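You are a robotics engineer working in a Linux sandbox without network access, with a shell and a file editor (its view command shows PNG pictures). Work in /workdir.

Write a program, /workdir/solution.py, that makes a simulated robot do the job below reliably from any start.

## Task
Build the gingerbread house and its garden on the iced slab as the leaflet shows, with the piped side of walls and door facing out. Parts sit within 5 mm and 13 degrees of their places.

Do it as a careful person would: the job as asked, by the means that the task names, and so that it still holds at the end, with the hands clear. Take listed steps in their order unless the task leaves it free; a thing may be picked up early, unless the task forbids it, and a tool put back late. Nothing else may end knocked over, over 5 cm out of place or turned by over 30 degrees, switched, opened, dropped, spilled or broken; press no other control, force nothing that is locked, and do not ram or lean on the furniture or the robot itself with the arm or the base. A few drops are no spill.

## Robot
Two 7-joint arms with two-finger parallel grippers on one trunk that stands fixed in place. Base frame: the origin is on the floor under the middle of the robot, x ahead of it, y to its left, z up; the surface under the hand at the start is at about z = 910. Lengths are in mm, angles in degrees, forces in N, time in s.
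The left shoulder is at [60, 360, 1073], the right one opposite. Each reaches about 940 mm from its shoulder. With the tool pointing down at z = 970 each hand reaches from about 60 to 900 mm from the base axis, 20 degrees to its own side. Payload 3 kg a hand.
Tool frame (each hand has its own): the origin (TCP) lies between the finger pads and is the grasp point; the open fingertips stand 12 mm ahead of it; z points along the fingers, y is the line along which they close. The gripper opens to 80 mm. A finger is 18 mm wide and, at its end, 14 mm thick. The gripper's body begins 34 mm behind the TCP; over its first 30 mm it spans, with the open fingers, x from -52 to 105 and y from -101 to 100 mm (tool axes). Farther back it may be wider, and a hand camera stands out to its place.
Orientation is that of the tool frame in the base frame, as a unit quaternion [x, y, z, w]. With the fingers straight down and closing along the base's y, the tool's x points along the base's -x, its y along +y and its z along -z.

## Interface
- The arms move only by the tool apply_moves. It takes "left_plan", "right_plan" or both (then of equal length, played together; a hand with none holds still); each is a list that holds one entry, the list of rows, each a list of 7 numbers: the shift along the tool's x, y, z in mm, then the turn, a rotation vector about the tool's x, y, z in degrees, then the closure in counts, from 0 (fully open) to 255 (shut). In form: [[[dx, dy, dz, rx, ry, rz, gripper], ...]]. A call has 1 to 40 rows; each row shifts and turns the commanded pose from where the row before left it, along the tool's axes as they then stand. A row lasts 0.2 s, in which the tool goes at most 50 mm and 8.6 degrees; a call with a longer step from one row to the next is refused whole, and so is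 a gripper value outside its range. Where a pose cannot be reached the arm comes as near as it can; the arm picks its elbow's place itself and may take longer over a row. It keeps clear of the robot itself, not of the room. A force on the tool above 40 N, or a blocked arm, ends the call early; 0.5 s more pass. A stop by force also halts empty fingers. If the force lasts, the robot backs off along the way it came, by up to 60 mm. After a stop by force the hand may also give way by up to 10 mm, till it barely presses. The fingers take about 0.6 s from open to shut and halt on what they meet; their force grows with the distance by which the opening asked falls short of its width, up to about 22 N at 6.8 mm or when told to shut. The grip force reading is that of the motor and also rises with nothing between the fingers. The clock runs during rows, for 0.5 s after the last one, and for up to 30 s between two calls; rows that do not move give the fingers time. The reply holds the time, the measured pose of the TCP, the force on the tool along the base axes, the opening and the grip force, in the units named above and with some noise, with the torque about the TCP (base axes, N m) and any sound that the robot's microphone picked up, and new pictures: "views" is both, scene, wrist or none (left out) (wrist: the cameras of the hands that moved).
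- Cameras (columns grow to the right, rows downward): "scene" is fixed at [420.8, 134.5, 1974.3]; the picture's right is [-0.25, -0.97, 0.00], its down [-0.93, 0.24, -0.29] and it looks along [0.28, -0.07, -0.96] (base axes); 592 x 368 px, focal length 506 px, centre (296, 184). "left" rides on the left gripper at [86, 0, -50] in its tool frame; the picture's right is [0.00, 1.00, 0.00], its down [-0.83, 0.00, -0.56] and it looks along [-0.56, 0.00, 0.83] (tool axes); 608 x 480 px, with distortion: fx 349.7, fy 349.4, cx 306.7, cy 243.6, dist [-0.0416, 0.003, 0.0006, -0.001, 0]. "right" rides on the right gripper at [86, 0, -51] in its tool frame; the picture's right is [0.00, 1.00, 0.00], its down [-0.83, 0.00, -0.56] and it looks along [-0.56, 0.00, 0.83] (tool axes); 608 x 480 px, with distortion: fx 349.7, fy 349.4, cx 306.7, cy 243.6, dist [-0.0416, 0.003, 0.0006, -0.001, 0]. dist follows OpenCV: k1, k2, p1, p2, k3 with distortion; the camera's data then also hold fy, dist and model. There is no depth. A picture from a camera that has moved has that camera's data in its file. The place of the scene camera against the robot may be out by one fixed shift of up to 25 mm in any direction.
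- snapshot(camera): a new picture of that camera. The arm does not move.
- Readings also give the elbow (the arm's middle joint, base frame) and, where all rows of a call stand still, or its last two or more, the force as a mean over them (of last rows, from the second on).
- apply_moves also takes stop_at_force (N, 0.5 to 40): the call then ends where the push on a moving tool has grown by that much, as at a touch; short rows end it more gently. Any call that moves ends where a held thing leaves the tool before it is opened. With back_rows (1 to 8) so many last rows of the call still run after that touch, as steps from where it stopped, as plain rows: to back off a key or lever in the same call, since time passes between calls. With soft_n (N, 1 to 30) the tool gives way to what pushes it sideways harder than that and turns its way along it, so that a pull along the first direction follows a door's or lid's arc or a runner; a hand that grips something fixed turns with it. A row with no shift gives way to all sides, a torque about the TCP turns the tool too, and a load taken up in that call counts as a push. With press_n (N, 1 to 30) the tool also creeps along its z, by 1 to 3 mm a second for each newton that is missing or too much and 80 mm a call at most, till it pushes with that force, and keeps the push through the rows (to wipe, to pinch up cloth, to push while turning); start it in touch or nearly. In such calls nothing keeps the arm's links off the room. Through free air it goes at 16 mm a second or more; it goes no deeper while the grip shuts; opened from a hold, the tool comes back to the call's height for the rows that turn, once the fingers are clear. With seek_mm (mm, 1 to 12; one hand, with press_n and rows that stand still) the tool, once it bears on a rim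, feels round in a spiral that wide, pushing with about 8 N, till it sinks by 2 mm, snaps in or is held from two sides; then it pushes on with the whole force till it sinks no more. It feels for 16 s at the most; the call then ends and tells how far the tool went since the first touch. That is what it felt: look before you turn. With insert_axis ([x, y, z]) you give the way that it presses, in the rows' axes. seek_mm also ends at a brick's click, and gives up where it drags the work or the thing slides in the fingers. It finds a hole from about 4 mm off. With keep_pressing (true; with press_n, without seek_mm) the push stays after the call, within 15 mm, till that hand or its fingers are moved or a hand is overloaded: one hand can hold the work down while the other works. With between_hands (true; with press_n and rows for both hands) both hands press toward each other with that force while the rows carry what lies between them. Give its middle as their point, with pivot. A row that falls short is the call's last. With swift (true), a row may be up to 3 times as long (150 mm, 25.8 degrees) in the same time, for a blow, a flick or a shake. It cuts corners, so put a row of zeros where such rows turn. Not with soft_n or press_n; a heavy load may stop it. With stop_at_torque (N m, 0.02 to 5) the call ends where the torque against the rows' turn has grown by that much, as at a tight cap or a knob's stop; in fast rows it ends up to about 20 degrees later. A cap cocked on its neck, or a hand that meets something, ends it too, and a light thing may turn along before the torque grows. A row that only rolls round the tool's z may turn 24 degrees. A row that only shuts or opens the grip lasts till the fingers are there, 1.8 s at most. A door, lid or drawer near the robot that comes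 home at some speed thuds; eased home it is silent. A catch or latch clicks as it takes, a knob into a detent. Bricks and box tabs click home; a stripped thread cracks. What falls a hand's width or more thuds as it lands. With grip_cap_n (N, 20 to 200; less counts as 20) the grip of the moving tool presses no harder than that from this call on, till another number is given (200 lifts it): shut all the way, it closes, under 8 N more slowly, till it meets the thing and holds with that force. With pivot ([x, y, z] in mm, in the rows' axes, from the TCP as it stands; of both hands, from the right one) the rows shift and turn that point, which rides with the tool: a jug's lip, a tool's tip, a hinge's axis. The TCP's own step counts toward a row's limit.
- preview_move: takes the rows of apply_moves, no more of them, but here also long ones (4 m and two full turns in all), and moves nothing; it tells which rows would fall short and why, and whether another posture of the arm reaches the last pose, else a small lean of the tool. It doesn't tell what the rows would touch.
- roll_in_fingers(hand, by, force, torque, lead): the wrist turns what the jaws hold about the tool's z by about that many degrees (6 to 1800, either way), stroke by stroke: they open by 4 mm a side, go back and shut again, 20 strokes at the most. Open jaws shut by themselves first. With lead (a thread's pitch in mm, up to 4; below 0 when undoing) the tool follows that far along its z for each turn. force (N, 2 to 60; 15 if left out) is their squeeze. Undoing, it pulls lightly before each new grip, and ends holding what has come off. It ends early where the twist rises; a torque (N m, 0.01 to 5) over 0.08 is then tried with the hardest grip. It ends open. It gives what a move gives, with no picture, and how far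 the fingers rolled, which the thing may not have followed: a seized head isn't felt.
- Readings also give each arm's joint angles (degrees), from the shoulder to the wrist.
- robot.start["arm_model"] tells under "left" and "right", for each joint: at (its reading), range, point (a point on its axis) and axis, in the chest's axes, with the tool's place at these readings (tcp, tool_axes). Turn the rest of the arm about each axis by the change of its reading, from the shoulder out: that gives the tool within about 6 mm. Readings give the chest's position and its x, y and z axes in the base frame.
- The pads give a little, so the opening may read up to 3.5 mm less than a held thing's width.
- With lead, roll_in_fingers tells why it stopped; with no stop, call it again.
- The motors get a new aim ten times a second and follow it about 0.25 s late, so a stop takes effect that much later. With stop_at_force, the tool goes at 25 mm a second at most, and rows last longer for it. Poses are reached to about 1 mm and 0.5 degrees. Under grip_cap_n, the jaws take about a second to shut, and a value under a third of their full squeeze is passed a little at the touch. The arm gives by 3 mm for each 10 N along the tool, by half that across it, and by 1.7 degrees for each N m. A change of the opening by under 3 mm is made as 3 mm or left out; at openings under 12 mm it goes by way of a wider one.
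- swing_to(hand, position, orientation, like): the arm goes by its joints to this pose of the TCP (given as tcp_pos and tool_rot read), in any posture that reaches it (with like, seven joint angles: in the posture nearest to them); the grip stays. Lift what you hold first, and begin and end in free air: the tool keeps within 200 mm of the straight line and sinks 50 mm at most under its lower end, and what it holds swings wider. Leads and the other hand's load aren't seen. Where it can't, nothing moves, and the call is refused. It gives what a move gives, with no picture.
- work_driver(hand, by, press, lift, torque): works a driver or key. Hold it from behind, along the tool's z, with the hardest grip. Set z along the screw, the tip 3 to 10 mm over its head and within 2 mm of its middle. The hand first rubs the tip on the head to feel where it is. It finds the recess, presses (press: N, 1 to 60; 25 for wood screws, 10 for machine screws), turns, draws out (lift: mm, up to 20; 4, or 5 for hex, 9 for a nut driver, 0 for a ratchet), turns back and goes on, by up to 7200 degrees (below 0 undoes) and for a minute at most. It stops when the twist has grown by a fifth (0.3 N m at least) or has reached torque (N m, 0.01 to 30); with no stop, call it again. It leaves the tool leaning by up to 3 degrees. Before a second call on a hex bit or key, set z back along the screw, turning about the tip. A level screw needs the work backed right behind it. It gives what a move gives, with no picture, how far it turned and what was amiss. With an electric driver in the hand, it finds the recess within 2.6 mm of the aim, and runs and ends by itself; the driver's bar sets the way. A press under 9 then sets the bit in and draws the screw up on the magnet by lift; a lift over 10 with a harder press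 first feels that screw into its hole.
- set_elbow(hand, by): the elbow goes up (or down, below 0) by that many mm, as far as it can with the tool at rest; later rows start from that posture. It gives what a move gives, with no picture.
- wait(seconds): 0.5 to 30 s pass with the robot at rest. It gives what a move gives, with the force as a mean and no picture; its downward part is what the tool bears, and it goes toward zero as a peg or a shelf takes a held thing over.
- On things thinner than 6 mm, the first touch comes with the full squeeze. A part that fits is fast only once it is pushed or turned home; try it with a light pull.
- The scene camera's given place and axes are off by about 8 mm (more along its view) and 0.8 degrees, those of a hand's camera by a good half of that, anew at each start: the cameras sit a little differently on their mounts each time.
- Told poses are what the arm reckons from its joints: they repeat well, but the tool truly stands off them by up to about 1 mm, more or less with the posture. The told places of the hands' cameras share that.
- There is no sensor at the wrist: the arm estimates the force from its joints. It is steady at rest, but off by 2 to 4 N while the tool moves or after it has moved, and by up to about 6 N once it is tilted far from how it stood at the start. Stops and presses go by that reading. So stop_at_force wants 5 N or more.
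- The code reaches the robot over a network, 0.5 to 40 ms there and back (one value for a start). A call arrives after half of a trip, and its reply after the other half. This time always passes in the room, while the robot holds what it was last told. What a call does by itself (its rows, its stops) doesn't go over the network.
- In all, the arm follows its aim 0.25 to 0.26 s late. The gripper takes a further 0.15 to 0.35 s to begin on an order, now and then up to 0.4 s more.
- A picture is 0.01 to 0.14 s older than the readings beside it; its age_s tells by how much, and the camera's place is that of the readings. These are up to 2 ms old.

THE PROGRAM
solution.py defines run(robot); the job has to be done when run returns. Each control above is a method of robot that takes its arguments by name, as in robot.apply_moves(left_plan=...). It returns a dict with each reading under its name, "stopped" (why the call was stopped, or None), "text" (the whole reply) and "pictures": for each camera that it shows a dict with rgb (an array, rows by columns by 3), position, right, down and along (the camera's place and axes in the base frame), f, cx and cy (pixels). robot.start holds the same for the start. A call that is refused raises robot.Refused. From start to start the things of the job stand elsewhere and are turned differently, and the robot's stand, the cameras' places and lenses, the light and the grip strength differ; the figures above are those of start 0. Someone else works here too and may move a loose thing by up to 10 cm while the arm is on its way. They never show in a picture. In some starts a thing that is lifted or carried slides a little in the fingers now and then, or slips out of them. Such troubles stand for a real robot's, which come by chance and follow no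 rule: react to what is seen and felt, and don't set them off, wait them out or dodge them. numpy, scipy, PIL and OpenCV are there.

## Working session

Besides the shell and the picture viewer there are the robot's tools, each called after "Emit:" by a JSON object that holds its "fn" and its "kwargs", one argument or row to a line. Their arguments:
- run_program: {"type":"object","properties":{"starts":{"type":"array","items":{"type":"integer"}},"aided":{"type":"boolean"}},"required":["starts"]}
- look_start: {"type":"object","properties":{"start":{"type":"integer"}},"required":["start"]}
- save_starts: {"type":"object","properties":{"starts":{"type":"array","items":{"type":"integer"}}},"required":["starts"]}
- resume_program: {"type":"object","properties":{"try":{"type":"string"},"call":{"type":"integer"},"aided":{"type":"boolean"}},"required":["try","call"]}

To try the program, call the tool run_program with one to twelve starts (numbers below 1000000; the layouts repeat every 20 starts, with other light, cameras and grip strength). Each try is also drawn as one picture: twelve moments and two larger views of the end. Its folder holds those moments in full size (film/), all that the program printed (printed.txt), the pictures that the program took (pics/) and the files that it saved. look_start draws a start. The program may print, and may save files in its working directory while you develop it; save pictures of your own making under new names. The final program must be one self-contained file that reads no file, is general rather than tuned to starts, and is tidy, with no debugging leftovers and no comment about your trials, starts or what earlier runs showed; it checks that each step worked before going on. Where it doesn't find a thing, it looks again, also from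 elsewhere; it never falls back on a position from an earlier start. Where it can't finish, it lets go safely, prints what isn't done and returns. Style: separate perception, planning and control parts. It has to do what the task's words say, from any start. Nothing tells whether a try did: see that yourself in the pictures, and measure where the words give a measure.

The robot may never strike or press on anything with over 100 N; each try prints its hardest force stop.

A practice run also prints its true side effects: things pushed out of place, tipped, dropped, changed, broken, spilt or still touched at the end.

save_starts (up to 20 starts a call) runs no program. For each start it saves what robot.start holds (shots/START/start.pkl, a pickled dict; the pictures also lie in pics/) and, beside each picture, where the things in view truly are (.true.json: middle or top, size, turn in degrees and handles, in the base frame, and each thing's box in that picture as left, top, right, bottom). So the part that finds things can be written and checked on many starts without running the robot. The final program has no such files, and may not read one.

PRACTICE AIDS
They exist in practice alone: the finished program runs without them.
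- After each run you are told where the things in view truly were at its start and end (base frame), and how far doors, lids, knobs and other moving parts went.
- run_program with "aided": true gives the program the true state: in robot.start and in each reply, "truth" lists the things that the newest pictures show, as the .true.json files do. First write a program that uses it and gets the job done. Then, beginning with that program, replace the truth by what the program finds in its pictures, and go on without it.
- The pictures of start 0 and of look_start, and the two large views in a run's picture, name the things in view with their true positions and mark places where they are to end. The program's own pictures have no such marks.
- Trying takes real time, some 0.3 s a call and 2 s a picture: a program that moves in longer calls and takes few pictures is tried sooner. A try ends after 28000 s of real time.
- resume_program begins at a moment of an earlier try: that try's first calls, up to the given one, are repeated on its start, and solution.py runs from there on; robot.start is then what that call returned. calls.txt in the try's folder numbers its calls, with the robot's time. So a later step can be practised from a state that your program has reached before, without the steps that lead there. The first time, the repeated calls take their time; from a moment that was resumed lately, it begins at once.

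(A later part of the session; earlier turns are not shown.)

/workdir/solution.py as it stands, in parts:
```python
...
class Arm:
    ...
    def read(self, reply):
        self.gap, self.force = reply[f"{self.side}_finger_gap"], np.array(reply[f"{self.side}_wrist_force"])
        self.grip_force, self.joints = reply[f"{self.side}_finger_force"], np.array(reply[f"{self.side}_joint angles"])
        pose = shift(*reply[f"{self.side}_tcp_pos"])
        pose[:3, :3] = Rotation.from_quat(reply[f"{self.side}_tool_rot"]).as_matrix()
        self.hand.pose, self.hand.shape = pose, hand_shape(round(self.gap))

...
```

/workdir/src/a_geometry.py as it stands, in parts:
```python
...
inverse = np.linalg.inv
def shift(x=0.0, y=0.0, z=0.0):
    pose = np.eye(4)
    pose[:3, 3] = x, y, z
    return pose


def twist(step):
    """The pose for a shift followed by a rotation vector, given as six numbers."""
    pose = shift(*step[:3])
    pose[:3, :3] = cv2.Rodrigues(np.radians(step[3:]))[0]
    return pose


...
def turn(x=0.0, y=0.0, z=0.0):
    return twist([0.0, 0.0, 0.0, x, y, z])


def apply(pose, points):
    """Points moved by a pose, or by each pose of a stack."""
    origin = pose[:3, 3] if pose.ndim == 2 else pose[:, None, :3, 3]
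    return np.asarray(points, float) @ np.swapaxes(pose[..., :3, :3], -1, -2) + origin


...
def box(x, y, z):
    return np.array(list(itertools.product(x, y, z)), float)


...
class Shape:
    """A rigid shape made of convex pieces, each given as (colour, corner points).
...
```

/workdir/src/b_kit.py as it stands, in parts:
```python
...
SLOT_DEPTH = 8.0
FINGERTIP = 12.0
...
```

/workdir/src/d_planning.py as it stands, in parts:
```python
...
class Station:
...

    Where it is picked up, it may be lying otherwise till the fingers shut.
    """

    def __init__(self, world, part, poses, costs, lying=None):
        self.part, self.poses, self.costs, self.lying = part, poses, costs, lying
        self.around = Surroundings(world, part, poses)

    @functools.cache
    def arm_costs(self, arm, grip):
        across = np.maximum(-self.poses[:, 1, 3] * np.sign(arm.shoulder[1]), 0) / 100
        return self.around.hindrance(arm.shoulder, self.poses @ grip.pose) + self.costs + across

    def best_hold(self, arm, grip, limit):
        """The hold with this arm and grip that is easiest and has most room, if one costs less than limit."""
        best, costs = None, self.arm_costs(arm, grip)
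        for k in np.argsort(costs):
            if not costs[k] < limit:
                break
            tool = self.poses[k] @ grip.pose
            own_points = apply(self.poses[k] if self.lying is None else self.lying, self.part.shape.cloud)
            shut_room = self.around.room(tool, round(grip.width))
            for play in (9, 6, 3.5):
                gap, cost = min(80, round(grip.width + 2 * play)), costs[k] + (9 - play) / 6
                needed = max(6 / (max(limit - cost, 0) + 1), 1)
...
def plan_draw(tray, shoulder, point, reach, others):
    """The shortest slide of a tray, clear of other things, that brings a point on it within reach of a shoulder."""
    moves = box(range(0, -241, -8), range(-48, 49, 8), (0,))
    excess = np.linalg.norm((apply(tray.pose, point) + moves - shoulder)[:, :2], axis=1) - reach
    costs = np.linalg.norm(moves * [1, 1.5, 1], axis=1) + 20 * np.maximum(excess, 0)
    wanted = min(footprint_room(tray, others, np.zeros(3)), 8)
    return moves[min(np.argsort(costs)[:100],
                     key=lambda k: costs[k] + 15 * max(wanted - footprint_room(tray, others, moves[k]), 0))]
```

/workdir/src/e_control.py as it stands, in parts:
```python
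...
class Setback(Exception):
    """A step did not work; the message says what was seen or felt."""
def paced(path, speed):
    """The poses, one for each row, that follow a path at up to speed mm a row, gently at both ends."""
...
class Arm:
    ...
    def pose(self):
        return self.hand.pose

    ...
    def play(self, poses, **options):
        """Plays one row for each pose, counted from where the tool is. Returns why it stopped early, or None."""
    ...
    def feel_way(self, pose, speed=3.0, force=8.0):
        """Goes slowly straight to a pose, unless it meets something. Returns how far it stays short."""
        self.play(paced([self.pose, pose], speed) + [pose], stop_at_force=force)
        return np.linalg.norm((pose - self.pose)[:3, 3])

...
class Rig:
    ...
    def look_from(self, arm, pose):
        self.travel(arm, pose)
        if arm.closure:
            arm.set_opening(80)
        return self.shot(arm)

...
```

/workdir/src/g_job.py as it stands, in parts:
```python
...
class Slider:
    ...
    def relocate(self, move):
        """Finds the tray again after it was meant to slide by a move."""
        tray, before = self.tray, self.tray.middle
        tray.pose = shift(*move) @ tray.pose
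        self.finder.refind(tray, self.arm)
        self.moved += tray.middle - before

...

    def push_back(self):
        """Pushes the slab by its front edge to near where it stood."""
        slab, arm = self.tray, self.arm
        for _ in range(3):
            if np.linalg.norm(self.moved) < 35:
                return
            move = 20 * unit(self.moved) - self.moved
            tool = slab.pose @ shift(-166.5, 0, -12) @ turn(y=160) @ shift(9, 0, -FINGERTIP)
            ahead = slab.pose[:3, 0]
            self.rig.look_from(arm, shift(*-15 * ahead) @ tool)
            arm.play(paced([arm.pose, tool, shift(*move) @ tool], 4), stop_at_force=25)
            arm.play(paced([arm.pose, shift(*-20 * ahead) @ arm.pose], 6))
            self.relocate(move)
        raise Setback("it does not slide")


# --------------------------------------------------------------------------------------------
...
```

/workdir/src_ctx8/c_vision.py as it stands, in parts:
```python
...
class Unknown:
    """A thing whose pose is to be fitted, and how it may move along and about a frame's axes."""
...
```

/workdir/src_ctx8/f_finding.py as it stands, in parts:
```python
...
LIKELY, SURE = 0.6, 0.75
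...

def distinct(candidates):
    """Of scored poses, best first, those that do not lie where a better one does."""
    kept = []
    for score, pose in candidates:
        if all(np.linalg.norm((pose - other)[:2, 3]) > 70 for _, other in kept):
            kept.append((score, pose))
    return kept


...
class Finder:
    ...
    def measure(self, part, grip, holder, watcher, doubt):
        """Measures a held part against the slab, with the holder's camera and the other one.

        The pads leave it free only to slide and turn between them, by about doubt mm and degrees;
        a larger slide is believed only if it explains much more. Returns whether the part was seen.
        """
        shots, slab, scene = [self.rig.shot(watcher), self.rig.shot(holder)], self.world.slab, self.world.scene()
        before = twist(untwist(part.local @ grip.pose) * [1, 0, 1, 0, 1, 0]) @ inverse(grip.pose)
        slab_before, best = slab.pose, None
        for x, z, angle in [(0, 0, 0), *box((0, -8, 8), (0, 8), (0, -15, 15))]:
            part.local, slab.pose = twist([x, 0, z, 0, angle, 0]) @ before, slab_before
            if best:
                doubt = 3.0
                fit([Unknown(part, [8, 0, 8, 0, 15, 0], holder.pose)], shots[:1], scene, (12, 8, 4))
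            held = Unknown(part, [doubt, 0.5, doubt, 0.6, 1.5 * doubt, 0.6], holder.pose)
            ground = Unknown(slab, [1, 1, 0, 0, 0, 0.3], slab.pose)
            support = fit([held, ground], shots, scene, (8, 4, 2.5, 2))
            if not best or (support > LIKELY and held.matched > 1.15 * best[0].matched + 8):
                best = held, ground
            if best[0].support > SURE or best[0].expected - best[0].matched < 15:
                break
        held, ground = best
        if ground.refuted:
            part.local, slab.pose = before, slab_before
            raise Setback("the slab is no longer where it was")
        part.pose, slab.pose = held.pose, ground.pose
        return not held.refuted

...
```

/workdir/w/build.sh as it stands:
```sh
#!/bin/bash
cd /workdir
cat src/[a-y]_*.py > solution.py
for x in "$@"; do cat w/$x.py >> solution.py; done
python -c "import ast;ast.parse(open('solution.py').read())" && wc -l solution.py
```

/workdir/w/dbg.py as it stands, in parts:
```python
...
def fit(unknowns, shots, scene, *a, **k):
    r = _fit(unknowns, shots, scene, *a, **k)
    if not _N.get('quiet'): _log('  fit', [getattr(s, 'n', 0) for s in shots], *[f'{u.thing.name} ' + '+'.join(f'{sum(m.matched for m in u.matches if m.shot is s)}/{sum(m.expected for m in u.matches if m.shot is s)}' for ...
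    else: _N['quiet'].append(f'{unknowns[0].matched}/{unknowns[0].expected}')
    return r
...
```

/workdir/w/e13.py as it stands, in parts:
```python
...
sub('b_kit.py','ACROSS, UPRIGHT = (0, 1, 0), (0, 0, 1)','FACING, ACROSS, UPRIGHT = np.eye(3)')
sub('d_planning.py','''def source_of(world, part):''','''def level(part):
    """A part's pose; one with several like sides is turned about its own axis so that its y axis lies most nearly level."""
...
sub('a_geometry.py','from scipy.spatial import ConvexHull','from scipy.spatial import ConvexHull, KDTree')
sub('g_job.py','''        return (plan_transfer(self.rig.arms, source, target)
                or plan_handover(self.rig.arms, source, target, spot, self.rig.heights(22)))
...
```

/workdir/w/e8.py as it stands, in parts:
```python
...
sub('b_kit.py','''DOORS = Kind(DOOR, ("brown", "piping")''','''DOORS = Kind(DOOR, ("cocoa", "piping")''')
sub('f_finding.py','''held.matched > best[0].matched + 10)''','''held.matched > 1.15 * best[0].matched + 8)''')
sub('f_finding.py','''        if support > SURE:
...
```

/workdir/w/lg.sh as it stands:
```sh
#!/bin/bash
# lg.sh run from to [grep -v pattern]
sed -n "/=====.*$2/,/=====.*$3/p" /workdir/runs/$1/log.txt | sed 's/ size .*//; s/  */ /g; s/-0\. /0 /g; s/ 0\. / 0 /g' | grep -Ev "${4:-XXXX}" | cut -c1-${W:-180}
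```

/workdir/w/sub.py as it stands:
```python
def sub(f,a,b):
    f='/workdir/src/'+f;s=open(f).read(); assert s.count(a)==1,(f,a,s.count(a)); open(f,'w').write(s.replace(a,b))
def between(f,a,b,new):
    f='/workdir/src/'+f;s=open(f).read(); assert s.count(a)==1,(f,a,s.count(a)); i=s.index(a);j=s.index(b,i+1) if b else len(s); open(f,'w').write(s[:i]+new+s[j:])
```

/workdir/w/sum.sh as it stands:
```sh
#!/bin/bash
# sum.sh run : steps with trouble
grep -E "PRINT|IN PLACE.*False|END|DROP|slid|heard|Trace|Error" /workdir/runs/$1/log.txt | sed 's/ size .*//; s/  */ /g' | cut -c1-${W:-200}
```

```bash
cd /workdir/w; cat > e14.py <<'E'
from sub import *
sub('f_finding.py','''def distinct(candidates):''','''@functools.cache
def pinched(kind, grip):
    """The shape of a sort of part in a grip, which presses it together by about three per cent."""
    line, middle = grip.pose[:3, 1], grip.pose[:3, 3]
    return Shape([(colour, corners - 0.028 * np.outer((corners - middle) @ line, line))
                  for colour, corners in kind.shape.pieces], kind.shape.bevel)


def distinct(candidates):''')
between('f_finding.py','''        slab_before, best = slab.pose, None''','''        if ground.refuted:''','''        slides = [twist([x, 0, z, 0, angle, 0]) @ before for x, z, angle in box((0, -8, 8), (0, 8), (0, -15, 15))]
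        slab_before, part.shape, best = slab.pose, pinched(part.kind, grip), None
        for guess in [before, *slides, inverse(grip.pose)]:
            part.local, slab.pose = guess, slab_before
            if best:
                doubt = 3.0
                fit([Unknown(part, [8, 0, 8, 0, 15, 0], holder.pose)], shots[:1], scene, (12, 8, 4))
            held = Unknown(part, [doubt, 0.5, doubt, 0.6, 1.5 * doubt, 0.6], holder.pose)
            ground = Unknown(slab, [1, 1, 0, 0, 0, 0.3], slab.pose)
            support = fit([held, ground], shots, scene, (8, 4, 2.5, 2))
            possible = apply(inverse(slab.pose) @ part.pose, part.shape.corners)[:, 2].min() > -SLOT_DEPTH - 3
            if not best or (possible and support > LIKELY and held.matched > 1.15 * best[0].matched + 8):
                best = held, ground
            if best[0].support > SURE or best[0].expected - best[0].matched < 15:
                break
        (held, ground), part.shape = best, part.kind.shape
''')
between('g_job.py','''    def push_back(self):''','''

# ----''','''    def push_back(self):
        """Pushes the slab by its front edge to near where it stood."""
        slab, arm = self.tray, self.arm
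        for _ in range(3):
            ahead = slab.pose[:3, 0]
            move = -(self.moved @ ahead + 8) * ahead
            if np.linalg.norm(self.moved) < 35 or move @ ahead < 8:
                return
            tool = slab.pose @ shift(-166.5, 0, -11) @ turn(y=160) @ shift(9, 0, -FINGERTIP)
            self.rig.look_from(arm, shift(*-15 * ahead) @ tool)
            arm.feel_way(shift(*3 * ahead) @ tool, 2)
            arm.play(paced([arm.pose, shift(*move) @ tool], 4), stop_at_force=25)
            arm.play(paced([arm.pose, shift(*-20 * ahead) @ arm.pose], 6))
            self.relocate(move)
        raise Setback("it does not slide")
''')
sub('d_planning.py','''    moves = box(range(0, -241, -8), range(-48, 49, 8), (0,))''','''    moves = box(range(0, -241, -8), range(-32, 33, 8), (0,))''')
E
python3 e14.py; OMP_NUM_THREADS=1 python3 t14.py 0 1 2 3 4 5 6 7 8 9 > o1.txt & OMP_NUM_THREADS=1 python3 t14.py 10 11 12 13 14 15 16 17 18 19 > o2.txt; wait; cat o1.txt o2.txt | sed 's/  */ /g'
```

```text
0 [-8. 8.] r16 [0. 0.] r20 l1.6 l0.0 l0.0 l0.0 r0.0 l4.2 r1.8 r5.1 r9.2 l0.2 l1.2 r5.6 r4.4 r2.6 l0.5 l1.0 r0.9 r0.2 13s
1 park r2.0 [-80. 16.] r21 [0. 0.] r22 l1.6 l0.5 l0.0 l0.9 r0.0 l4.8 r1.6 r1.6 r7.5 l0.0 l1.2 r5.6 r4.5 r2.6 l1.4 l1.0 r0.2 r0.0 14s
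2 park r1.8 [-96. 24.] r16 [-24. 0.] r27 l3.1 l0.4 l0.0 l0.9 r0.0 l4.5 r1.7 r1.6 r7.5 l1.7 l1.2 r5.6 r4.5 r2.6 l1.3 l1.0 r0.2 r0.0 14s
3 [-56. 8.] r18 [0. 0.] r18 l1.8 l0.1 l0.0 l0.6 r0.0 l4.3 r1.7 r3.6 r11.5 l0.0 l1.2 r5.6 r4.5 r2.6 l0.9 l1.0 r0.5 r0.0 14s
4 [-64. 16.] r15 [0. 0.] r46 l1.1 l0.0 l0.0 l0.1 r0.0 l4.4 r1.6 r4.8 r8.5 l0.0 l1.2 r5.6 r4.4 r2.6 l0.6 l1.0 r0.8 r0.1 12s
5 [-8. 0.] r30 [0. 0.] r30 l1.4 l0.0 l0.0 l0.0 r0.0 l4.4 r1.8 r5.4 r9.0 l2.8 l1.2 r5.7 r4.4 r2.6 l0.5 l1.0 r1.0 r0.3 12s
6 park r6.2 [-80. 16.] r26 [-32. 0.] r34 l2.0 l0.0 l0.0 l0.0 r0.0 l4.4 r1.8 r5.5 l9.2 l0.9 l1.2 r5.7 r4.4 r2.6 l0.4 l1.0 r1.0 r0.3 14s
7 [-16. 0.] r35 [0. 0.] r52 l1.0 l0.0 l0.0 l0.1 r0.0 l4.4 r1.7 r5.3 r8.9 l0.6 l1.2 r5.6 r4.4 r2.6 l0.5 l1.0 r0.9 r0.2 12s
8 park r2.3 [-32. 0.] r28 [0. 0.] r27 l1.1 l0.0 l0.0 l0.0 r0.0 l4.3 r1.8 r5.5 l7.5 l0.3 l1.2 r5.7 r4.4 r2.6 l0.4 l1.0 r1.0 r0.3 14s
9 [-24. 8.] r26 [0. 0.] r41 l0.9 l0.0 l0.0 l0.1 r0.0 l4.4 r1.6 r5.4 r8.8 l0.0 l1.2 r5.6 r4.4 r2.6 l0.5 l1.0 r0.9 r0.2 12s
10 [-128. 0.] r19 [0. 0.] r24 l1.9 l0.0 l0.0 l0.2 r0.0 l4.3 r1.7 r4.4 r8.3 l1.1 l1.2 r5.6 r4.4 r2.6 l0.6 l1.0 r0.8 r0.1 13s
11 park l2.0 [0. 0.] r32 [0. 0.] r64 l0.5 l0.0 l0.0 l0.0 r0.7 l5.4 r2.8 l3.2 l7.8 l0.5 l1.2 r6.5 r5.0 r2.9 l0.2 l1.0 l1.0 r1.1 14s
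12 [-104. 24.] r20 [-8. 0.] r49 l1.8 l0.0 l0.0 l0.4 r0.0 l4.4 r1.7 r3.5 r7.5 l0.7 l1.2 r5.6 r4.4 r2.6 l0.8 l1.0 r0.6 r0.0 12s
13 [-48. 8.] r11 [0. 0.] r12 l1.5 l0.0 l0.0 l0.0 r0.4 l4.4 r2.8 l7.5 r9.5 l0.5 l1.2 r6.2 r4.7 r2.6 l0.2 l1.0 r1.5 r0.8 14s
14 [-56. 16.] r21 [0. 0.] r33 l1.1 l0.0 l0.0 l0.1 r0.0 l4.4 r1.7 r5.6 r8.7 l0.0 l1.2 r5.6 r4.4 r2.6 l0.4 l1.0 r1.0 r0.3 12s
15 park r2.3 [-136. 16.] r17 [0. 0.] r17 l2.0 l0.1 l0.0 l0.5 r0.0 l4.3 r1.7 r3.3 r7.5 l1.1 l1.2 r5.6 r4.5 r2.6 l0.9 l1.0 r0.5 r0.0 14s
16 [-96. 8.] r22 [-24. 0.] r22 l2.3 l0.0 l0.0 l0.0 r0.2 l4.3 r2.0 l7.8 r9.2 l1.2 l1.2 r5.9 r4.4 r2.6 l0.2 l1.0 r1.3 r0.6 15s
17 [-32. 0.] r24 [0. 0.] r50 l0.9 l0.0 l0.0 l0.1 r0.0 l5.1 r1.6 r4.9 r8.5 l0.0 l1.2 r5.6 r4.4 r2.6 l0.6 l1.0 r0.8 r0.1 12s
18 [-16. 0.] r26 [0. 0.] r27 l0.6 l0.0 l0.0 l0.0 r0.2 l5.0 r2.1 l4.1 l9.7 l0.0 l1.2 r6.1 r4.5 r2.6 l0.2 l1.0 l1.3 r0.7 14s
19 [-48. 8.] r16 [0. 0.] r17 l2.3 l0.5 l0.1 l1.0 r0.0 l4.7 r1.7 r1.6 r7.5 l1.2 l1.2 r5.6 r4.5 r2.6 l1.5 l1.0 r0.2 r0.0 12s
```

```bash
cd /workdir; w/build.sh dbg; python3 -c "import ast;ast.parse(open('solution.py').read())"; df -h /workdir | tail -1; du -sh runs
```

```text
2348 solution.py
/dev/vda        252G  6.1G   76G   8% /
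4.5G	runs
```

Emit:
{"fn": "run_program", "kwargs": {
  "starts": [121,123,126,128],
  "aided": true
}}

```text
start 121: the program ran to its end; ended at 1718 s after 1086 calls; force stops 0; side effects: none; picture: runs/024_start121/film.png
truly, at the start (base frame, mm): iced cake slab middle [700.0, -65.0, 919.0], turned -90.0 degrees; plain gable wall middle [784.0, 295.0, 968.0], turned -94.0 degrees; star gable wall middle [739.0, 298.0, 968.0], turned -94.0 degrees; gingerbread side wall middle [694.0, 301.0, 950.0], turned -94.0 degrees; gingerbread roof panel middle [763.0, -286.0, 944.0], turned -92.0 degrees; gingerbread fence middle [604.0, 308.0, 941.0], turned -94.0 degrees; peppermint stick middle [655.0, -278.0, 953.0], turned -92.0 degrees; gingerbread side wall middle [649.0, 305.0, 950.0], turned -94.0 degrees; gingerbread roof panel middle [760.0, -371.0, 944.0], turned -92.0 degrees; gingerbread fence middle [560.0, 311.0, 941.0], turned -94.0 degrees; peppermint stick middle [654.0, -328.0, 953.0], turned -92.0 degrees; wafer roll middle [544.0, -202.0, 917.0], turned -94.0 degrees; chocolate door middle [625.0, 171.0, 947.0], turned -94.0 degrees; gingerbread chimney middle [650.0, -458.0, 977.0], turned -92.0 degrees; green tree biscuit middle [775.0, 161.0, 956.0], turned -94.0 degrees; white tree biscuit middle [700.0, 166.0, 961.0], turned -94.0 degrees
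truly, at the end (base frame, mm): iced cake slab middle [692.0, -43.0, 919.0], turned -89.0 degrees; plain gable wall middle [778.0, -42.0, 966.0], turned -88.0 degrees; star gable wall middle [695.0, -44.0, 966.0], turned -89.0 degrees; gingerbread roof panel middle [735.0, -3.0, 1003.0], turned -89.0 degrees; gingerbread fence middle [586.0, 28.0, 939.0], turned -89.0 degrees; peppermint stick middle [587.0, -20.0, 951.0], turned -60.0 degrees; gingerbread side wall middle [737.0, -88.0, 948.0], turned 1.0 degrees; gingerbread roof panel middle [737.0, -83.0, 1003.0], turned -89.0 degrees; gingerbread fence middle [589.0, -120.0, 939.0], turned -88.0 degrees; peppermint stick middle [589.0, -71.0, 951.0], turned 19.0 degrees; wafer roll middle [737.0, -43.0, 1014.0], turned 91.0 degrees; chocolate door middle [684.0, -43.0, 945.0], turned -89.0 degrees; gingerbread chimney middle [748.0, -128.0, 975.0], turned -89.0 degrees; green tree biscuit middle [654.0, 50.0, 954.0], turned -89.0 degrees; white tree biscuit middle [654.0, 50.0, 959.0], turned -179.0 degrees; red gumdrop middle [641.0, -85.0, 932.0], turned 21.0 degrees
4 prints; ['The house and its garden stand.']

start 123: the program ran to its end; ended at 587 s after 350 calls; force stops 0; side effects: none; picture: runs/024_start123/film.png
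truly, at the start (base frame, mm): iced cake slab middle [699.0, -14.0, 919.0], turned -95.0 degrees; plain gable wall middle [781.0, 392.0, 968.0], turned -78.0 degrees; star gable wall middle [737.0, 382.0, 968.0], turned -78.0 degrees; gingerbread side wall middle [693.0, 373.0, 950.0], turned -78.0 degrees; gingerbread roof panel middle [781.0, -228.0, 944.0], turned -91.0 degrees; gingerbread fence middle [605.0, 355.0, 941.0], turned -78.0 degrees; peppermint stick middle [673.0, -221.0, 953.0], turned -91.0 degrees; gingerbread side wall middle [649.0, 364.0, 950.0], turned -78.0 degrees; gingerbread roof panel middle [779.0, -313.0, 944.0], turned -91.0 degrees; gingerbread fence middle [561.0, 345.0, 941.0], turned -78.0 degrees; peppermint stick middle [672.0, -271.0, 953.0], turned -91.0 degrees; wafer roll middle [889.0, -341.0, 916.0], turned -16.0 degrees; chocolate door middle [662.0, 229.0, 947.0], turned -78.0 degrees; gingerbread chimney middle [669.0, -401.0, 977.0], turned -91.0 degrees; green tree biscuit middle [809.0, 259.0, 956.0], turned -78.0 degrees; white tree biscuit middle [735.0, 244.0, 961.0], turned -78.0 degrees
truly, at the end (base frame, mm): iced cake slab middle [754.0, 6.0, 919.0], turned -94.0 degrees; plain gable wall middle [841.0, -1.0, 966.0], turned -95.0 degrees; star gable wall middle [758.0, 6.0, 966.0], turned -94.0 degrees; gingerbread side wall middle [803.0, 48.0, 948.0], turned 175.0 degrees; gingerbread roof panel middle [781.0, -228.0, 944.0], turned -91.0 degrees; gingerbread fence middle [605.0, 355.0, 941.0], turned -78.0 degrees; peppermint stick middle [673.0, -221.0, 953.0], turned -91.0 degrees; gingerbread side wall middle [649.0, 365.0, 950.0], turned -78.0 degrees; gingerbread roof panel middle [779.0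, -313.0, 944.0], turned -91.0 degrees; gingerbread fence middle [561.0, 346.0, 941.0], turned -78.0 degrees; wafer roll middle [889.0, -341.0, 916.0], turned -16.0 degrees; chocolate door middle [662.0, 229.0, 947.0], turned -78.0 degrees; green tree biscuit middle [809.0, 259.0, 956.0], turned -78.0 degrees; white tree biscuit middle [736.0, 244.0, 961.0], turned -78.0 degrees; slotted cooling board middle [681.0, 309.0, 920.0], turned -78.0 degrees; sweet board middle [704.0, -311.0, 923.0], turned -91.0 degrees
10 prints; FAILED ['Setback (lowering the right side wall): the left arm did not arrive (out of reach).']

start 126: the program ran to its end; ended at 1721 s after 1124 calls; force stops 0; side effects: none; picture: runs/024_start126/film.png
truly, at the start (base frame, mm): iced cake slab middle [750.0, 33.0, 919.0], turned -92.0 degrees; plain gable wall middle [867.0, 411.0, 968.0], turned -90.0 degrees; star gable wall middle [822.0, 411.0, 968.0], turned -90.0 degrees; gingerbread side wall middle [777.0, 411.0, 950.0], turned -90.0 degrees; gingerbread roof panel middle [825.0, -180.0, 944.0], turned -90.0 degrees; gingerbread fence middle [687.0, 411.0, 941.0], turned -90.0 degrees; peppermint stick middle [717.0, -175.0, 953.0], turned -90.0 degrees; gingerbread side wall middle [732.0, 411.0, 950.0], turned -90.0 degrees; gingerbread roof panel middle [825.0, -265.0, 944.0], turned -90.0 degrees; gingerbread fence middle [642.0, 411.0, 941.0], turned -90.0 degrees; peppermint stick middle [717.0, -225.0, 953.0], turned -90.0 degrees; wafer roll middle [851.0, -70.0, 934.0], turned 90.0 degrees; chocolate door middle [717.0, 276.0, 947.0], turned -90.0 degrees; gingerbread chimney middle [717.0, -355.0, 977.0], turned -90.0 degrees; green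 tree biscuit middle [867.0, 276.0, 956.0], turned -90.0 degrees; white tree biscuit middle [792.0, 276.0, 961.0], turned -90.0 degrees
truly, at the end (base frame, mm): iced cake slab middle [742.0, 42.0, 919.0], turned -89.0 degrees; plain gable wall middle [829.0, 44.0, 966.0], turned -89.0 degrees; star gable wall middle [745.0, 42.0, 966.0], turned -89.0 degrees; gingerbread roof panel middle [786.0, 83.0, 1003.0], turned -89.0 degrees; gingerbread fence middle [636.0, 113.0, 939.0], turned -89.0 degrees; peppermint stick middle [638.0, 66.0, 951.0], turned 87.0 degrees; gingerbread side wall middle [787.0, -3.0, 948.0], turned 1.0 degrees; gingerbread roof panel middle [788.0, 3.0, 1003.0], turned -89.0 degrees; gingerbread fence middle [639.0, -34.0, 939.0], turned 91.0 degrees; peppermint stick middle [639.0, 14.0, 951.0], turned 27.0 degrees; wafer roll middle [787.0, 43.0, 1014.0], turned -89.0 degrees; chocolate door middle [734.0, 42.0, 945.0], turned -89.0 degrees; gingerbread chimney middle [799.0, -43.0, 975.0], turned -179.0 degrees; green tree biscuit middle [705.0, 135.0, 954.0], turned -89.0 degrees; white tree biscuit middle [705.0, 135.0, 959.0], turned 1.0 degrees; red gumdrop middle [691.0, 2.0, 932.0], turned 164.0 degrees
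3 prints; ['The house and its garden stand.']

start 128: the program ran to its end; ended at 1530 s after 1022 calls; force stops 0; side effects: ginger green broken; picture: runs/024_start128/film.png
truly, at the start (base frame, mm): iced cake slab middle [707.0, 52.0, 919.0], turned -90.0 degrees; plain gable wall middle [812.0, 430.0, 968.0], turned -84.0 degrees; star gable wall middle [767.0, 426.0, 968.0], turned -84.0 degrees; gingerbread side wall middle [722.0, 422.0, 950.0], turned -84.0 degrees; gingerbread roof panel middle [783.0, -163.0, 944.0], turned -90.0 degrees; gingerbread fence middle [632.0, 413.0, 941.0], turned -84.0 degrees; peppermint stick middle [675.0, -158.0, 953.0], turned -90.0 degrees; gingerbread side wall middle [677.0, 417.0, 950.0], turned -84.0 degrees; gingerbread roof panel middle [783.0, -248.0, 944.0], turned -90.0 degrees; gingerbread fence middle [588.0, 409.0, 941.0], turned -84.0 degrees; peppermint stick middle [675.0, -208.0, 953.0], turned -90.0 degrees; wafer roll middle [727.0, -85.0, 933.0], turned -56.0 degrees; chocolate door middle [675.0, 281.0, 947.0], turned -84.0 degrees; gingerbread chimney middle [676.0, -338.0, 977.0], turned -90.0 degrees; green tree biscuit middle [825.0, 296.0, 956.0], turned -84.0 degrees; white tree biscuit middle [750.0, 289.0, 961.0], turned -84.0 degrees
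truly, at the end (base frame, mm): iced cake slab middle [682.0, 53.0, 919.0], turned -88.0 degrees; plain gable wall middle [770.0, 55.0, 966.0], turned -88.0 degrees; star gable wall middle [685.0, 53.0, 966.0], turned -88.0 degrees; gingerbread side wall middle [725.0, 100.0, 948.0], turned -178.0 degrees; gingerbread roof panel middle [727.0, 94.0, 1003.0], turned -88.0 degrees; gingerbread fence middle [577.0, 124.0, 939.0], turned -88.0 degrees; peppermint stick middle [577.0, 76.0, 951.0], turned 43.0 degrees; gingerbread roof panel middle [728.0, 14.0, 1003.0], turned -88.0 degrees; gingerbread fence middle [580.0, -24.0, 939.0], turned -89.0 degrees; peppermint stick middle [579.0, 24.0, 951.0], turned 29.0 degrees; wafer roll middle [728.0, 54.0, 1014.0], turned -88.0 degrees; chocolate door middle [674.0, 52.0, 945.0], turned -88.0 degrees; gingerbread chimney middle [740.0, -32.0, 975.0], turned -88.0 degrees; green tree biscuit middle [644.0, 145.0, 954.0], turned -88.0 degrees; white tree biscuit middle [644.0, 145.0, 959.0], turned 2.0 degrees; red gumdrop middle [631.0, 12.0, 932.0], turned 163.0 degrees
1 prints; ['The house and its garden stand.']
```

```bash
cd /workdir; for s in 121 123 126 128; do echo == $s; w/sum.sh 024_start$s; done; W=170 w/lg.sh 024_start128 "set in the green gum" "set in the yellow" "fit \["; W=170 w/lg.sh 024_start128 "set in the green tree" "set in the red" "fit \["
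```

```text
== 121
[107 66s] slid slab [-80. 24. 0.] [-65.83 20.33 -0. ] 1.2180429052389639
[119 69s] slid slab [-16. 0. 0.] [-72.4 20.2 -0. ] 1.2489708644102522
[936 263s] PRINT Setback (lowering the left stick): it is not seen in the fingers.
[943 272s] PRINT Setback (lowering the left stick): it is not seen in the fingers.
[954 272s] PRINT Setback (set in the left stick): it does not go in as it is held.
[1085 340s] slid slab [63.92 1.4 -0. ] [-8.53 21.72 -0. ] 1.306520710210765
[1086 340s] PRINT The house and its garden stand.
[1086 340s] END 1717.9
== 123
[60 56s] PRINT Setback (draw the slab near): the fingertips find nothing to bear on.
[72 57s] PRINT Setback (draw the slab near): the fingertips find nothing to bear on.
[84 59s] PRINT Setback (draw the slab near): the fingertips find nothing to bear on.
[96 60s] PRINT Setback (draw the slab near): the fingertips find nothing to bear on.
[96 60s] PRINT FAILED draw the slab near
[120 65s] PRINT Setback (lowering the plain gable): the left arm did not arrive (out of reach).
[126 66s] PRINT Setback (lowering the plain gable): the left arm did not arrive (out of reach).
[135 66s] PRINT Setback (set in the plain gable): it does not go in as it is held.
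[331 90s] PRINT Setback (lowering the right side wall): the left arm did not arrive (out of reach).
[342 91s] PRINT Setback (lowering the right side wall): the left arm did not arrive (out of reach).
[350 91s] END 587.4
== 126
[123 67s] slid slab [-80. 16. 0.] [-62. 7.45 0. ] 1.1241706656208852
[136 70s] slid slab [-24. 0. 0.] [-68.48 7.56 0. ] 1.1833254007565215
[148 72s] slid slab [-16. 0. 0.] [-73.62 7.65 0. ] 1.2487143348857932
[161 74s] slid rack [-32. 0. 0.] [-29.14 -2.19 -0. ] -0.872375081949143
[378 105s] PRINT Setback (lowering the chimney): it is not seen in the fingers.
[382 105s] PRINT Setback (set in the chimney): it slipped out of the fingers.
[1122 282s] slid slab [65.42 1.44 0. ] [-7.86 8.65 0. ] 1.133030544851384
[1124 282s] PRINT The house and its garden stand.
[1124 282s] END 1721.0
== 128
[96 68s] slid slab [-32. 8. 0.] [-16.62 1.28 -0. ] 1.4515081375333707
[108 70s] slid slab [-16. 0. 0.] [-24.9 1.29 -0. ] 1.730826307888053
[1022 272s] PRINT The house and its garden stand.
[1022 272s] END 1529.9
[713 210s] ===== set in the green gumdrop
[719 212s] recognise [196, 197, 198] green gumdrop 0.98 133/136 134/137 133/137 134/137 126/150 59/136 86/145 61/139 120/145 [ 724.54 -421.15 922.41] x [1. 0.02 0.01] z [
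[719 213s] plan green gumdrop | right g2.2 c0.0 gap39 at[ 1.56 0 21.86] z[-0.15 0.07 -0.99] | right g2.2 c2.2 gap39 at[ 1.56 0 21.86] z[ 0.08 0.15 -0.98]
[723 213s] opening right 39 39.4 0.1
[725 213s] feel right short 0.6 [-1.4 -1.3 0.8]
[727 213s] TEXT ['stopped in row 1 (right hand): the held thing left the tool; the commanded pose is now the measured one']
[729 213s] opening right 18.5 18.9 0.4
[733 213s] holds right False (21, 0.5) 18.9 0.1
[735 213s] opening right 24.5 25.0 0.1
[737 213s] opening right 18.0 18.3 2.0
[740 213s] holds right True (21, 0.5) 18.3 1.3
[744 213s] holds right True (21,) 18.3 2.1
[747 213s] holds right True (21,) 18.3 2.0
[753 215s] measured [-1.35 -0.32 31.85 -0.06 0.6 -0.05] in hand [-0.91 -0.34 0.47 0.02 -0.41 0.04] 
[757 215s] measured [ 0.7 0.44 11.88 0.17 -0.07 -0.02] in hand [-0.73 -0.56 0.17 0.28 -0.25 0.04] 
[763 215s] feel right short 0.9 [-1.2 0 1.1]
[765 215s] measured [ 0.75 0.01 -0.89 -0.09 0.35 0.07] in hand [-0.43 -0.19 0.52 -0.03 -0.16 0 ] 
[768 215s] holds right True (21,) 18.3 1.9
[770 215s] opening right 26 26.3 0.1
[772 215s] opening right 39 39.3 0.1
[776 216s] IN PLACE green gumdrop True [0.83 3.72] [-0.73 0.4 0.04] 
[776 216s] ===== set in the yellow gumdrop
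[571 163s] ===== set in the green tree
[575 164s] recognise [157, 158] green tree 0.76 192/254 52/208 [823.67 295.98 956.89] x [1. 0.09 0 ] z [0 0 1.] belief-truth [-1.33 -0.02 0.89]
[575 164s] plan green tree | left g0.2 c0.0 gap25 at[ 0 0. 54.] z[ 0.03 -0.26 -0.97] | left g0.2 c0.0 gap25 at[ 0 0. 54.] z[ 0.01 -0.26 -0.97]
[579 165s] opening left 25 25.0 0.1
[581 165s] feel left short 0.3 [-0.1 -0.2 0.3]
[583 165s] opening left 0 6.2 37.6
[593 166s] measured [ 0.36 -0.24 30.57 0.5 -0.86 -0.71] in hand [-0.77 -0.3 0.35 -0.49 0.37 0.69] belief-truth [-0.69 0.03 0.07]
[600 177s] measured [ 0.23 1.18 11.1 0.11 0.16 -0.33] in hand [-0.63 -0.48 0.49 -0.32 0.63 0.87] belief-truth [-0.31 -0.42 -0.4 ]
[606 177s] feel left short 1.0 [ 0.6 -0.6 3.5]
[608 189s] measured [-0.05 -0.39 -0.34 0.07 0.43 0.47] in hand [-0.53 -0.37 0.61 -0.21 0.6 0.45] belief-truth [-0.3 0.13 -0.84]
[611 189s] opening left 12 12.2 0.0
[613 189s] opening left 25 25.2 0.1
[617 190s] IN PLACE green tree True [0.77 1.05] [-0.35 -0.46 -0.5 ] belief-truth [ 0.05 0.06 -1. ]
[617 190s] ===== set in the white tree
[621 190s] recognise [169, 170] white tree 0.90 224/248 41/248 [750.12 288.85 959.83] x [0.99 0.11 0 ] z [0 0 1.] belief-truth [ 0.12 -0.15 -1.17]
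[621 191s] plan white tree | left g0.0 c0.0 gap25 at[ 0 16. 54.] z[ 0 0. -1.] | left g0.0 c1.5 gap25 at[ 0 16. 54.] z[0 0 -1.]
[625 191s] opening left 25 25.2 0.0
[627 191s] feel left short 0.4 [-0.3 0 1.7]
[629 191s] opening left 0 6.5 24.6
[639 192s] measured [-0.39 0.47 94.11 -0.27 -0.39 0.16] in hand [ 0.71 -0.07 -0.64 -0.28 -0.15 -0.23] belief-truth [0.75 0.02 0.11]
[642 193s] measured [ 0.16 -0.26 72.55 0.16 -0.02 0.36] in hand [ 0.63 -0.03 -0.39 -0.36 -0.08 -0.43] belief-truth [ 0.72 0.93 -0.45]
[648 193s] feel left short 1.0 [ 0 -0.8 1.9]
[655 204s] measured [-0.07 0.34 10.91 0.03 0.26 -0.43] in hand [ 0.72 0.14 -0.41 -0.08 -0.21 -0.08] belief-truth [ 0.17 -0.1 -0.09]
[661 204s] feel left short 0.7 [-0.9 -0.3 2.8]
[663 205s] measured [-0.5 -0.34 -0.31 -0.02 -0.03 -0.18] in hand [ 0.71 -0.15 -0.39 0.09 -0.02 0.12] belief-truth [ 0.69 0.35 -0.31]
[666 205s] opening left 12 11.4 0.1
[668 205s] opening left 25 25.5 0.2
[672 205s] IN PLACE white tree True [1. 1.2] [ 0.14 -0.04 -0.99] belief-truth [ 0.43 0.71 -0.99]
[672 205s] ===== set in the red gumdrop
```

```bash
cd /workdir; grep -E "^(57[89]|58[0-9]|59[0-9]|72[2-9]|73[0-9]|74[0-4]) " runs/024_start128/moves.txt | sed 's/  */ /g; s/\[[^]]*\] //' | cut -c1-150; cat runs/024_start128/printed.txt | tail -5; grep -h -E "opening (left|right) 0 " runs/02[34]_*/log.txt | awk '{print $NF}' | sort -n | awk '{a[NR]=$1} END{print NR, a[1], a[int(NR/2)], a[NR-8],a[NR-7],a[NR-6],a[NR-5],a[NR-4],a[NR-3],a[NR-2],a[NR-1],a[NR]}'; grep -h -E "opening (left|right) 18" runs/02[34]_*/log.txt runs/01[79]_*/log.txt| awk '{printf "%s/%s ", $(NF-1), $NF}'
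```

```text
578 left 1 [ 822.4 311.4 1034.5] [ 0.2 -0.1 -0.1] 25.0 0.1 [ -5 43 8 61 9 74 -86] 
579 left 1 [ 822.4 311.4 1034.5] [ 0.2 -0.1 -0.1] 25.0 0.1 [ -5 43 8 61 9 74 -86] 
580 left 5 [ 823.1 305.1 1010.3] [-0.4 0.7 0.4] 25.0 0.1 [ -5 44 8 63 10 71 -86] 
581 left 9 [824.1 296.2 976.5] [-0.1 -0.2 0.3] 25.0 0.3 [ -4 46 9 65 10 68 -86] 
582 left 1 [824.1 296.3 976.6] [-0.3 0.2 -0.2] 6.5 38.5 [ -4 46 9 65 10 68 -86] 
583 left 1 [824.1 296.2 976.3] [-0.3 0.2 -0.2] 6.2 37.6 [ -4 46 9 65 10 68 -86] 
584 left 1 [824.1 296.2 976.4] [-0.3 0.2 -0.2] 6.2 37.5 [ -4 46 9 65 10 68 -86] 
585 left 5 [823.9 296. 995.8] [ 0.3 -0.5 -2.3] 6.2 37.3 [ -4 45 9 64 9 70 -86] 
586 left 1 [823.9 296. 995.6] [ 0.2 -0.5 -2.5] 6.2 37.5 [ -4 45 9 64 9 70 -86] 
587 left 1 [823.9 296. 995.6] [ 0.2 -0.6 -2.5] 6.2 37.5 [ -4 45 9 64 9 70 -86] 
588 right 10 [ 578.5 32.6 1109.3] [0. 1.3 1.2] 80.0 0.1 [ 29 7 7 110 11 44 -30] 
590 left 17 [ 644.3 145.6 1004.5] [-0.2 0. 0.7] 6.2 37.2 [ 3 15 16 112 13 50 -79] 
591 right 2 [ 578.5 32.4 1109.4] [ 2. -0.2 2. ] 80.0 0.0 [ 29 7 7 110 11 44 -31] 
594 left 5 [645.6 146. 985.2] [ 0.1 -0.3 -0.3] 6.2 37.2 [ 2 17 16 112 14 48 -80] 
595 left 2 [644.4 146.5 985.1] [1.1 0.1 0.5] 6.2 37.2 [ 2 16 16 112 14 48 -80] 
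596 left 2 [644.4 146.5 985.1] [1.1 0. 0.6] 6.2 36.9 [ 2 16 16 112 14 48 -80] 
597 left 2 [644.4 146.5 985.1] [1.1 0.2 0.5] 6.2 36.7 [ 2 16 16 112 14 48 -80] 
598 left 2 [645.2 147.3 985.4] [ 0.2 -0.3 -0.1] 6.2 37.4 [ 2 16 16 112 14 48 -80] 
722 right 1 [ 735.1 -426.6 992.7] [1.2 1.4 1.5] 39.4 0.1 [ -13 33 8 82 -1 75 -159] 
723 right 1 [ 735. -426.6 992.7] [1.3 1.4 1.4] 39.4 0.1 [ -13 33 8 82 -1 75 -159] 
724 right 5 [ 731.2 -425.2 967. ] [-0.7 0. 0.3] 39.4 0.0 [ -13 33 8 85 0 71 -158] 
725 right 8 [ 726.5 -422.5 932.7] [-1.4 -1.3 0.8] 39.4 0.1 [ -13 35 8 88 0 66 -157] 
726 right 1 [ 726.5 -422.6 932.6] [-1.3 -1.2 0.5] 18.9 16.2 [ -13 35 8 88 0 66 -157] 
727 right 1 [ 726.6 -422.7 932.6] [-1.4 -1.2 0.4] 16.5 40.0 [ -13 35 8 88 0 66 -157] stopped in row 1 (right hand):
728 right 1 [ 726.6 -422.7 932.7] [-1.3 -1.2 0.5] 18.9 0.0 [ -13 35 8 88 0 66 -157] 
729 right 1 [ 726.6 -422.7 932.6] [-1.4 -1.2 0.5] 18.9 0.4 [ -13 35 8 88 0 66 -157] 
730 right 1 [ 726.6 -422.7 932.6] [-1.3 -1.2 0.5] 18.9 0.4 [ -13 35 8 88 0 66 -157] 
731 right 1 [ 726.6 -422.7 932.6] [-1.3 -1.2 0.5] 18.9 0.8 [ -13 35 8 88 0 66 -157] 
732 right 1 [ 726.6 -422.7 932.6] [-1.3 -1.3 0.6] 18.9 0.1 [ -13 35 8 88 0 66 -157] 
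733 right 1 [ 726.6 -422.7 932.6] [-1.3 -1.2 0.5] 18.9 0.1 [ -13 35 8 88 0 66 -157] 
734 right 1 [ 726.6 -422.7 932.6] [-1.3 -1.2 0.5] 25.0 0.0 [ -13 35 8 88 0 66 -157] 
735 right 1 [ 726.5 -422.6 932.6] [-1.3 -1.2 0.5] 25.0 0.1 [ -13 35 8 88 0 66 -157] 
736 right 1 [ 726.6 -422.7 932.6] [-1.3 -1.3 0.4] 18.3 1.4 [ -13 35 8 88 0 66 -157] 
737 right 1 [ 726.6 -422.7 932.6] [-1.3 -1.2 0.4] 18.3 2.0 [ -13 35 8 88 0 66 -157] 
738 right 1 [ 726.6 -422.7 932.6] [-1.3 -1.2 0.5] 18.3 1.7 [ -13 35 8 88 0 66 -157] 
739 right 1 [ 726.6 -422.7 932.6] [-1.3 -1.3 0.5] 18.3 1.6 [ -13 35 8 88 0 66 -157] 
740 right 1 [ 726.6 -422.7 932.6] [-1.3 -1.2 0.5] 18.3 1.3 [ -13 35 8 88 0 66 -157] 
741 right 6 [ 726.1 -422.5 952.4] [-1.3 -0.3 -0.6] 18.3 2.2 [ -13 33 8 88 0 68 -157] 
742 right 1 [ 726. -422.5 952.6] [-0.3 -0.7 -0.8] 18.3 1.6 [ -13 33 8 88 0 68 -157] 
743 right 1 [ 726.1 -422.5 953.3] [ 0.1 -1.2 -0.8] 18.3 1.1 [ -13 33 8 88 0 68 -157] 
744 right 1 [ 726.1 -422.5 953.2] [ 0.1 -1.3 -0.8] 18.3 2.1 [ -13 33 8 88 0 68 -157] 
1 prints; ['The house and its garden stand.']
82 16.3 21.7 30.8 31.5 32.2 32.4 32.5 32.5 32.6 37.6 39.9
```

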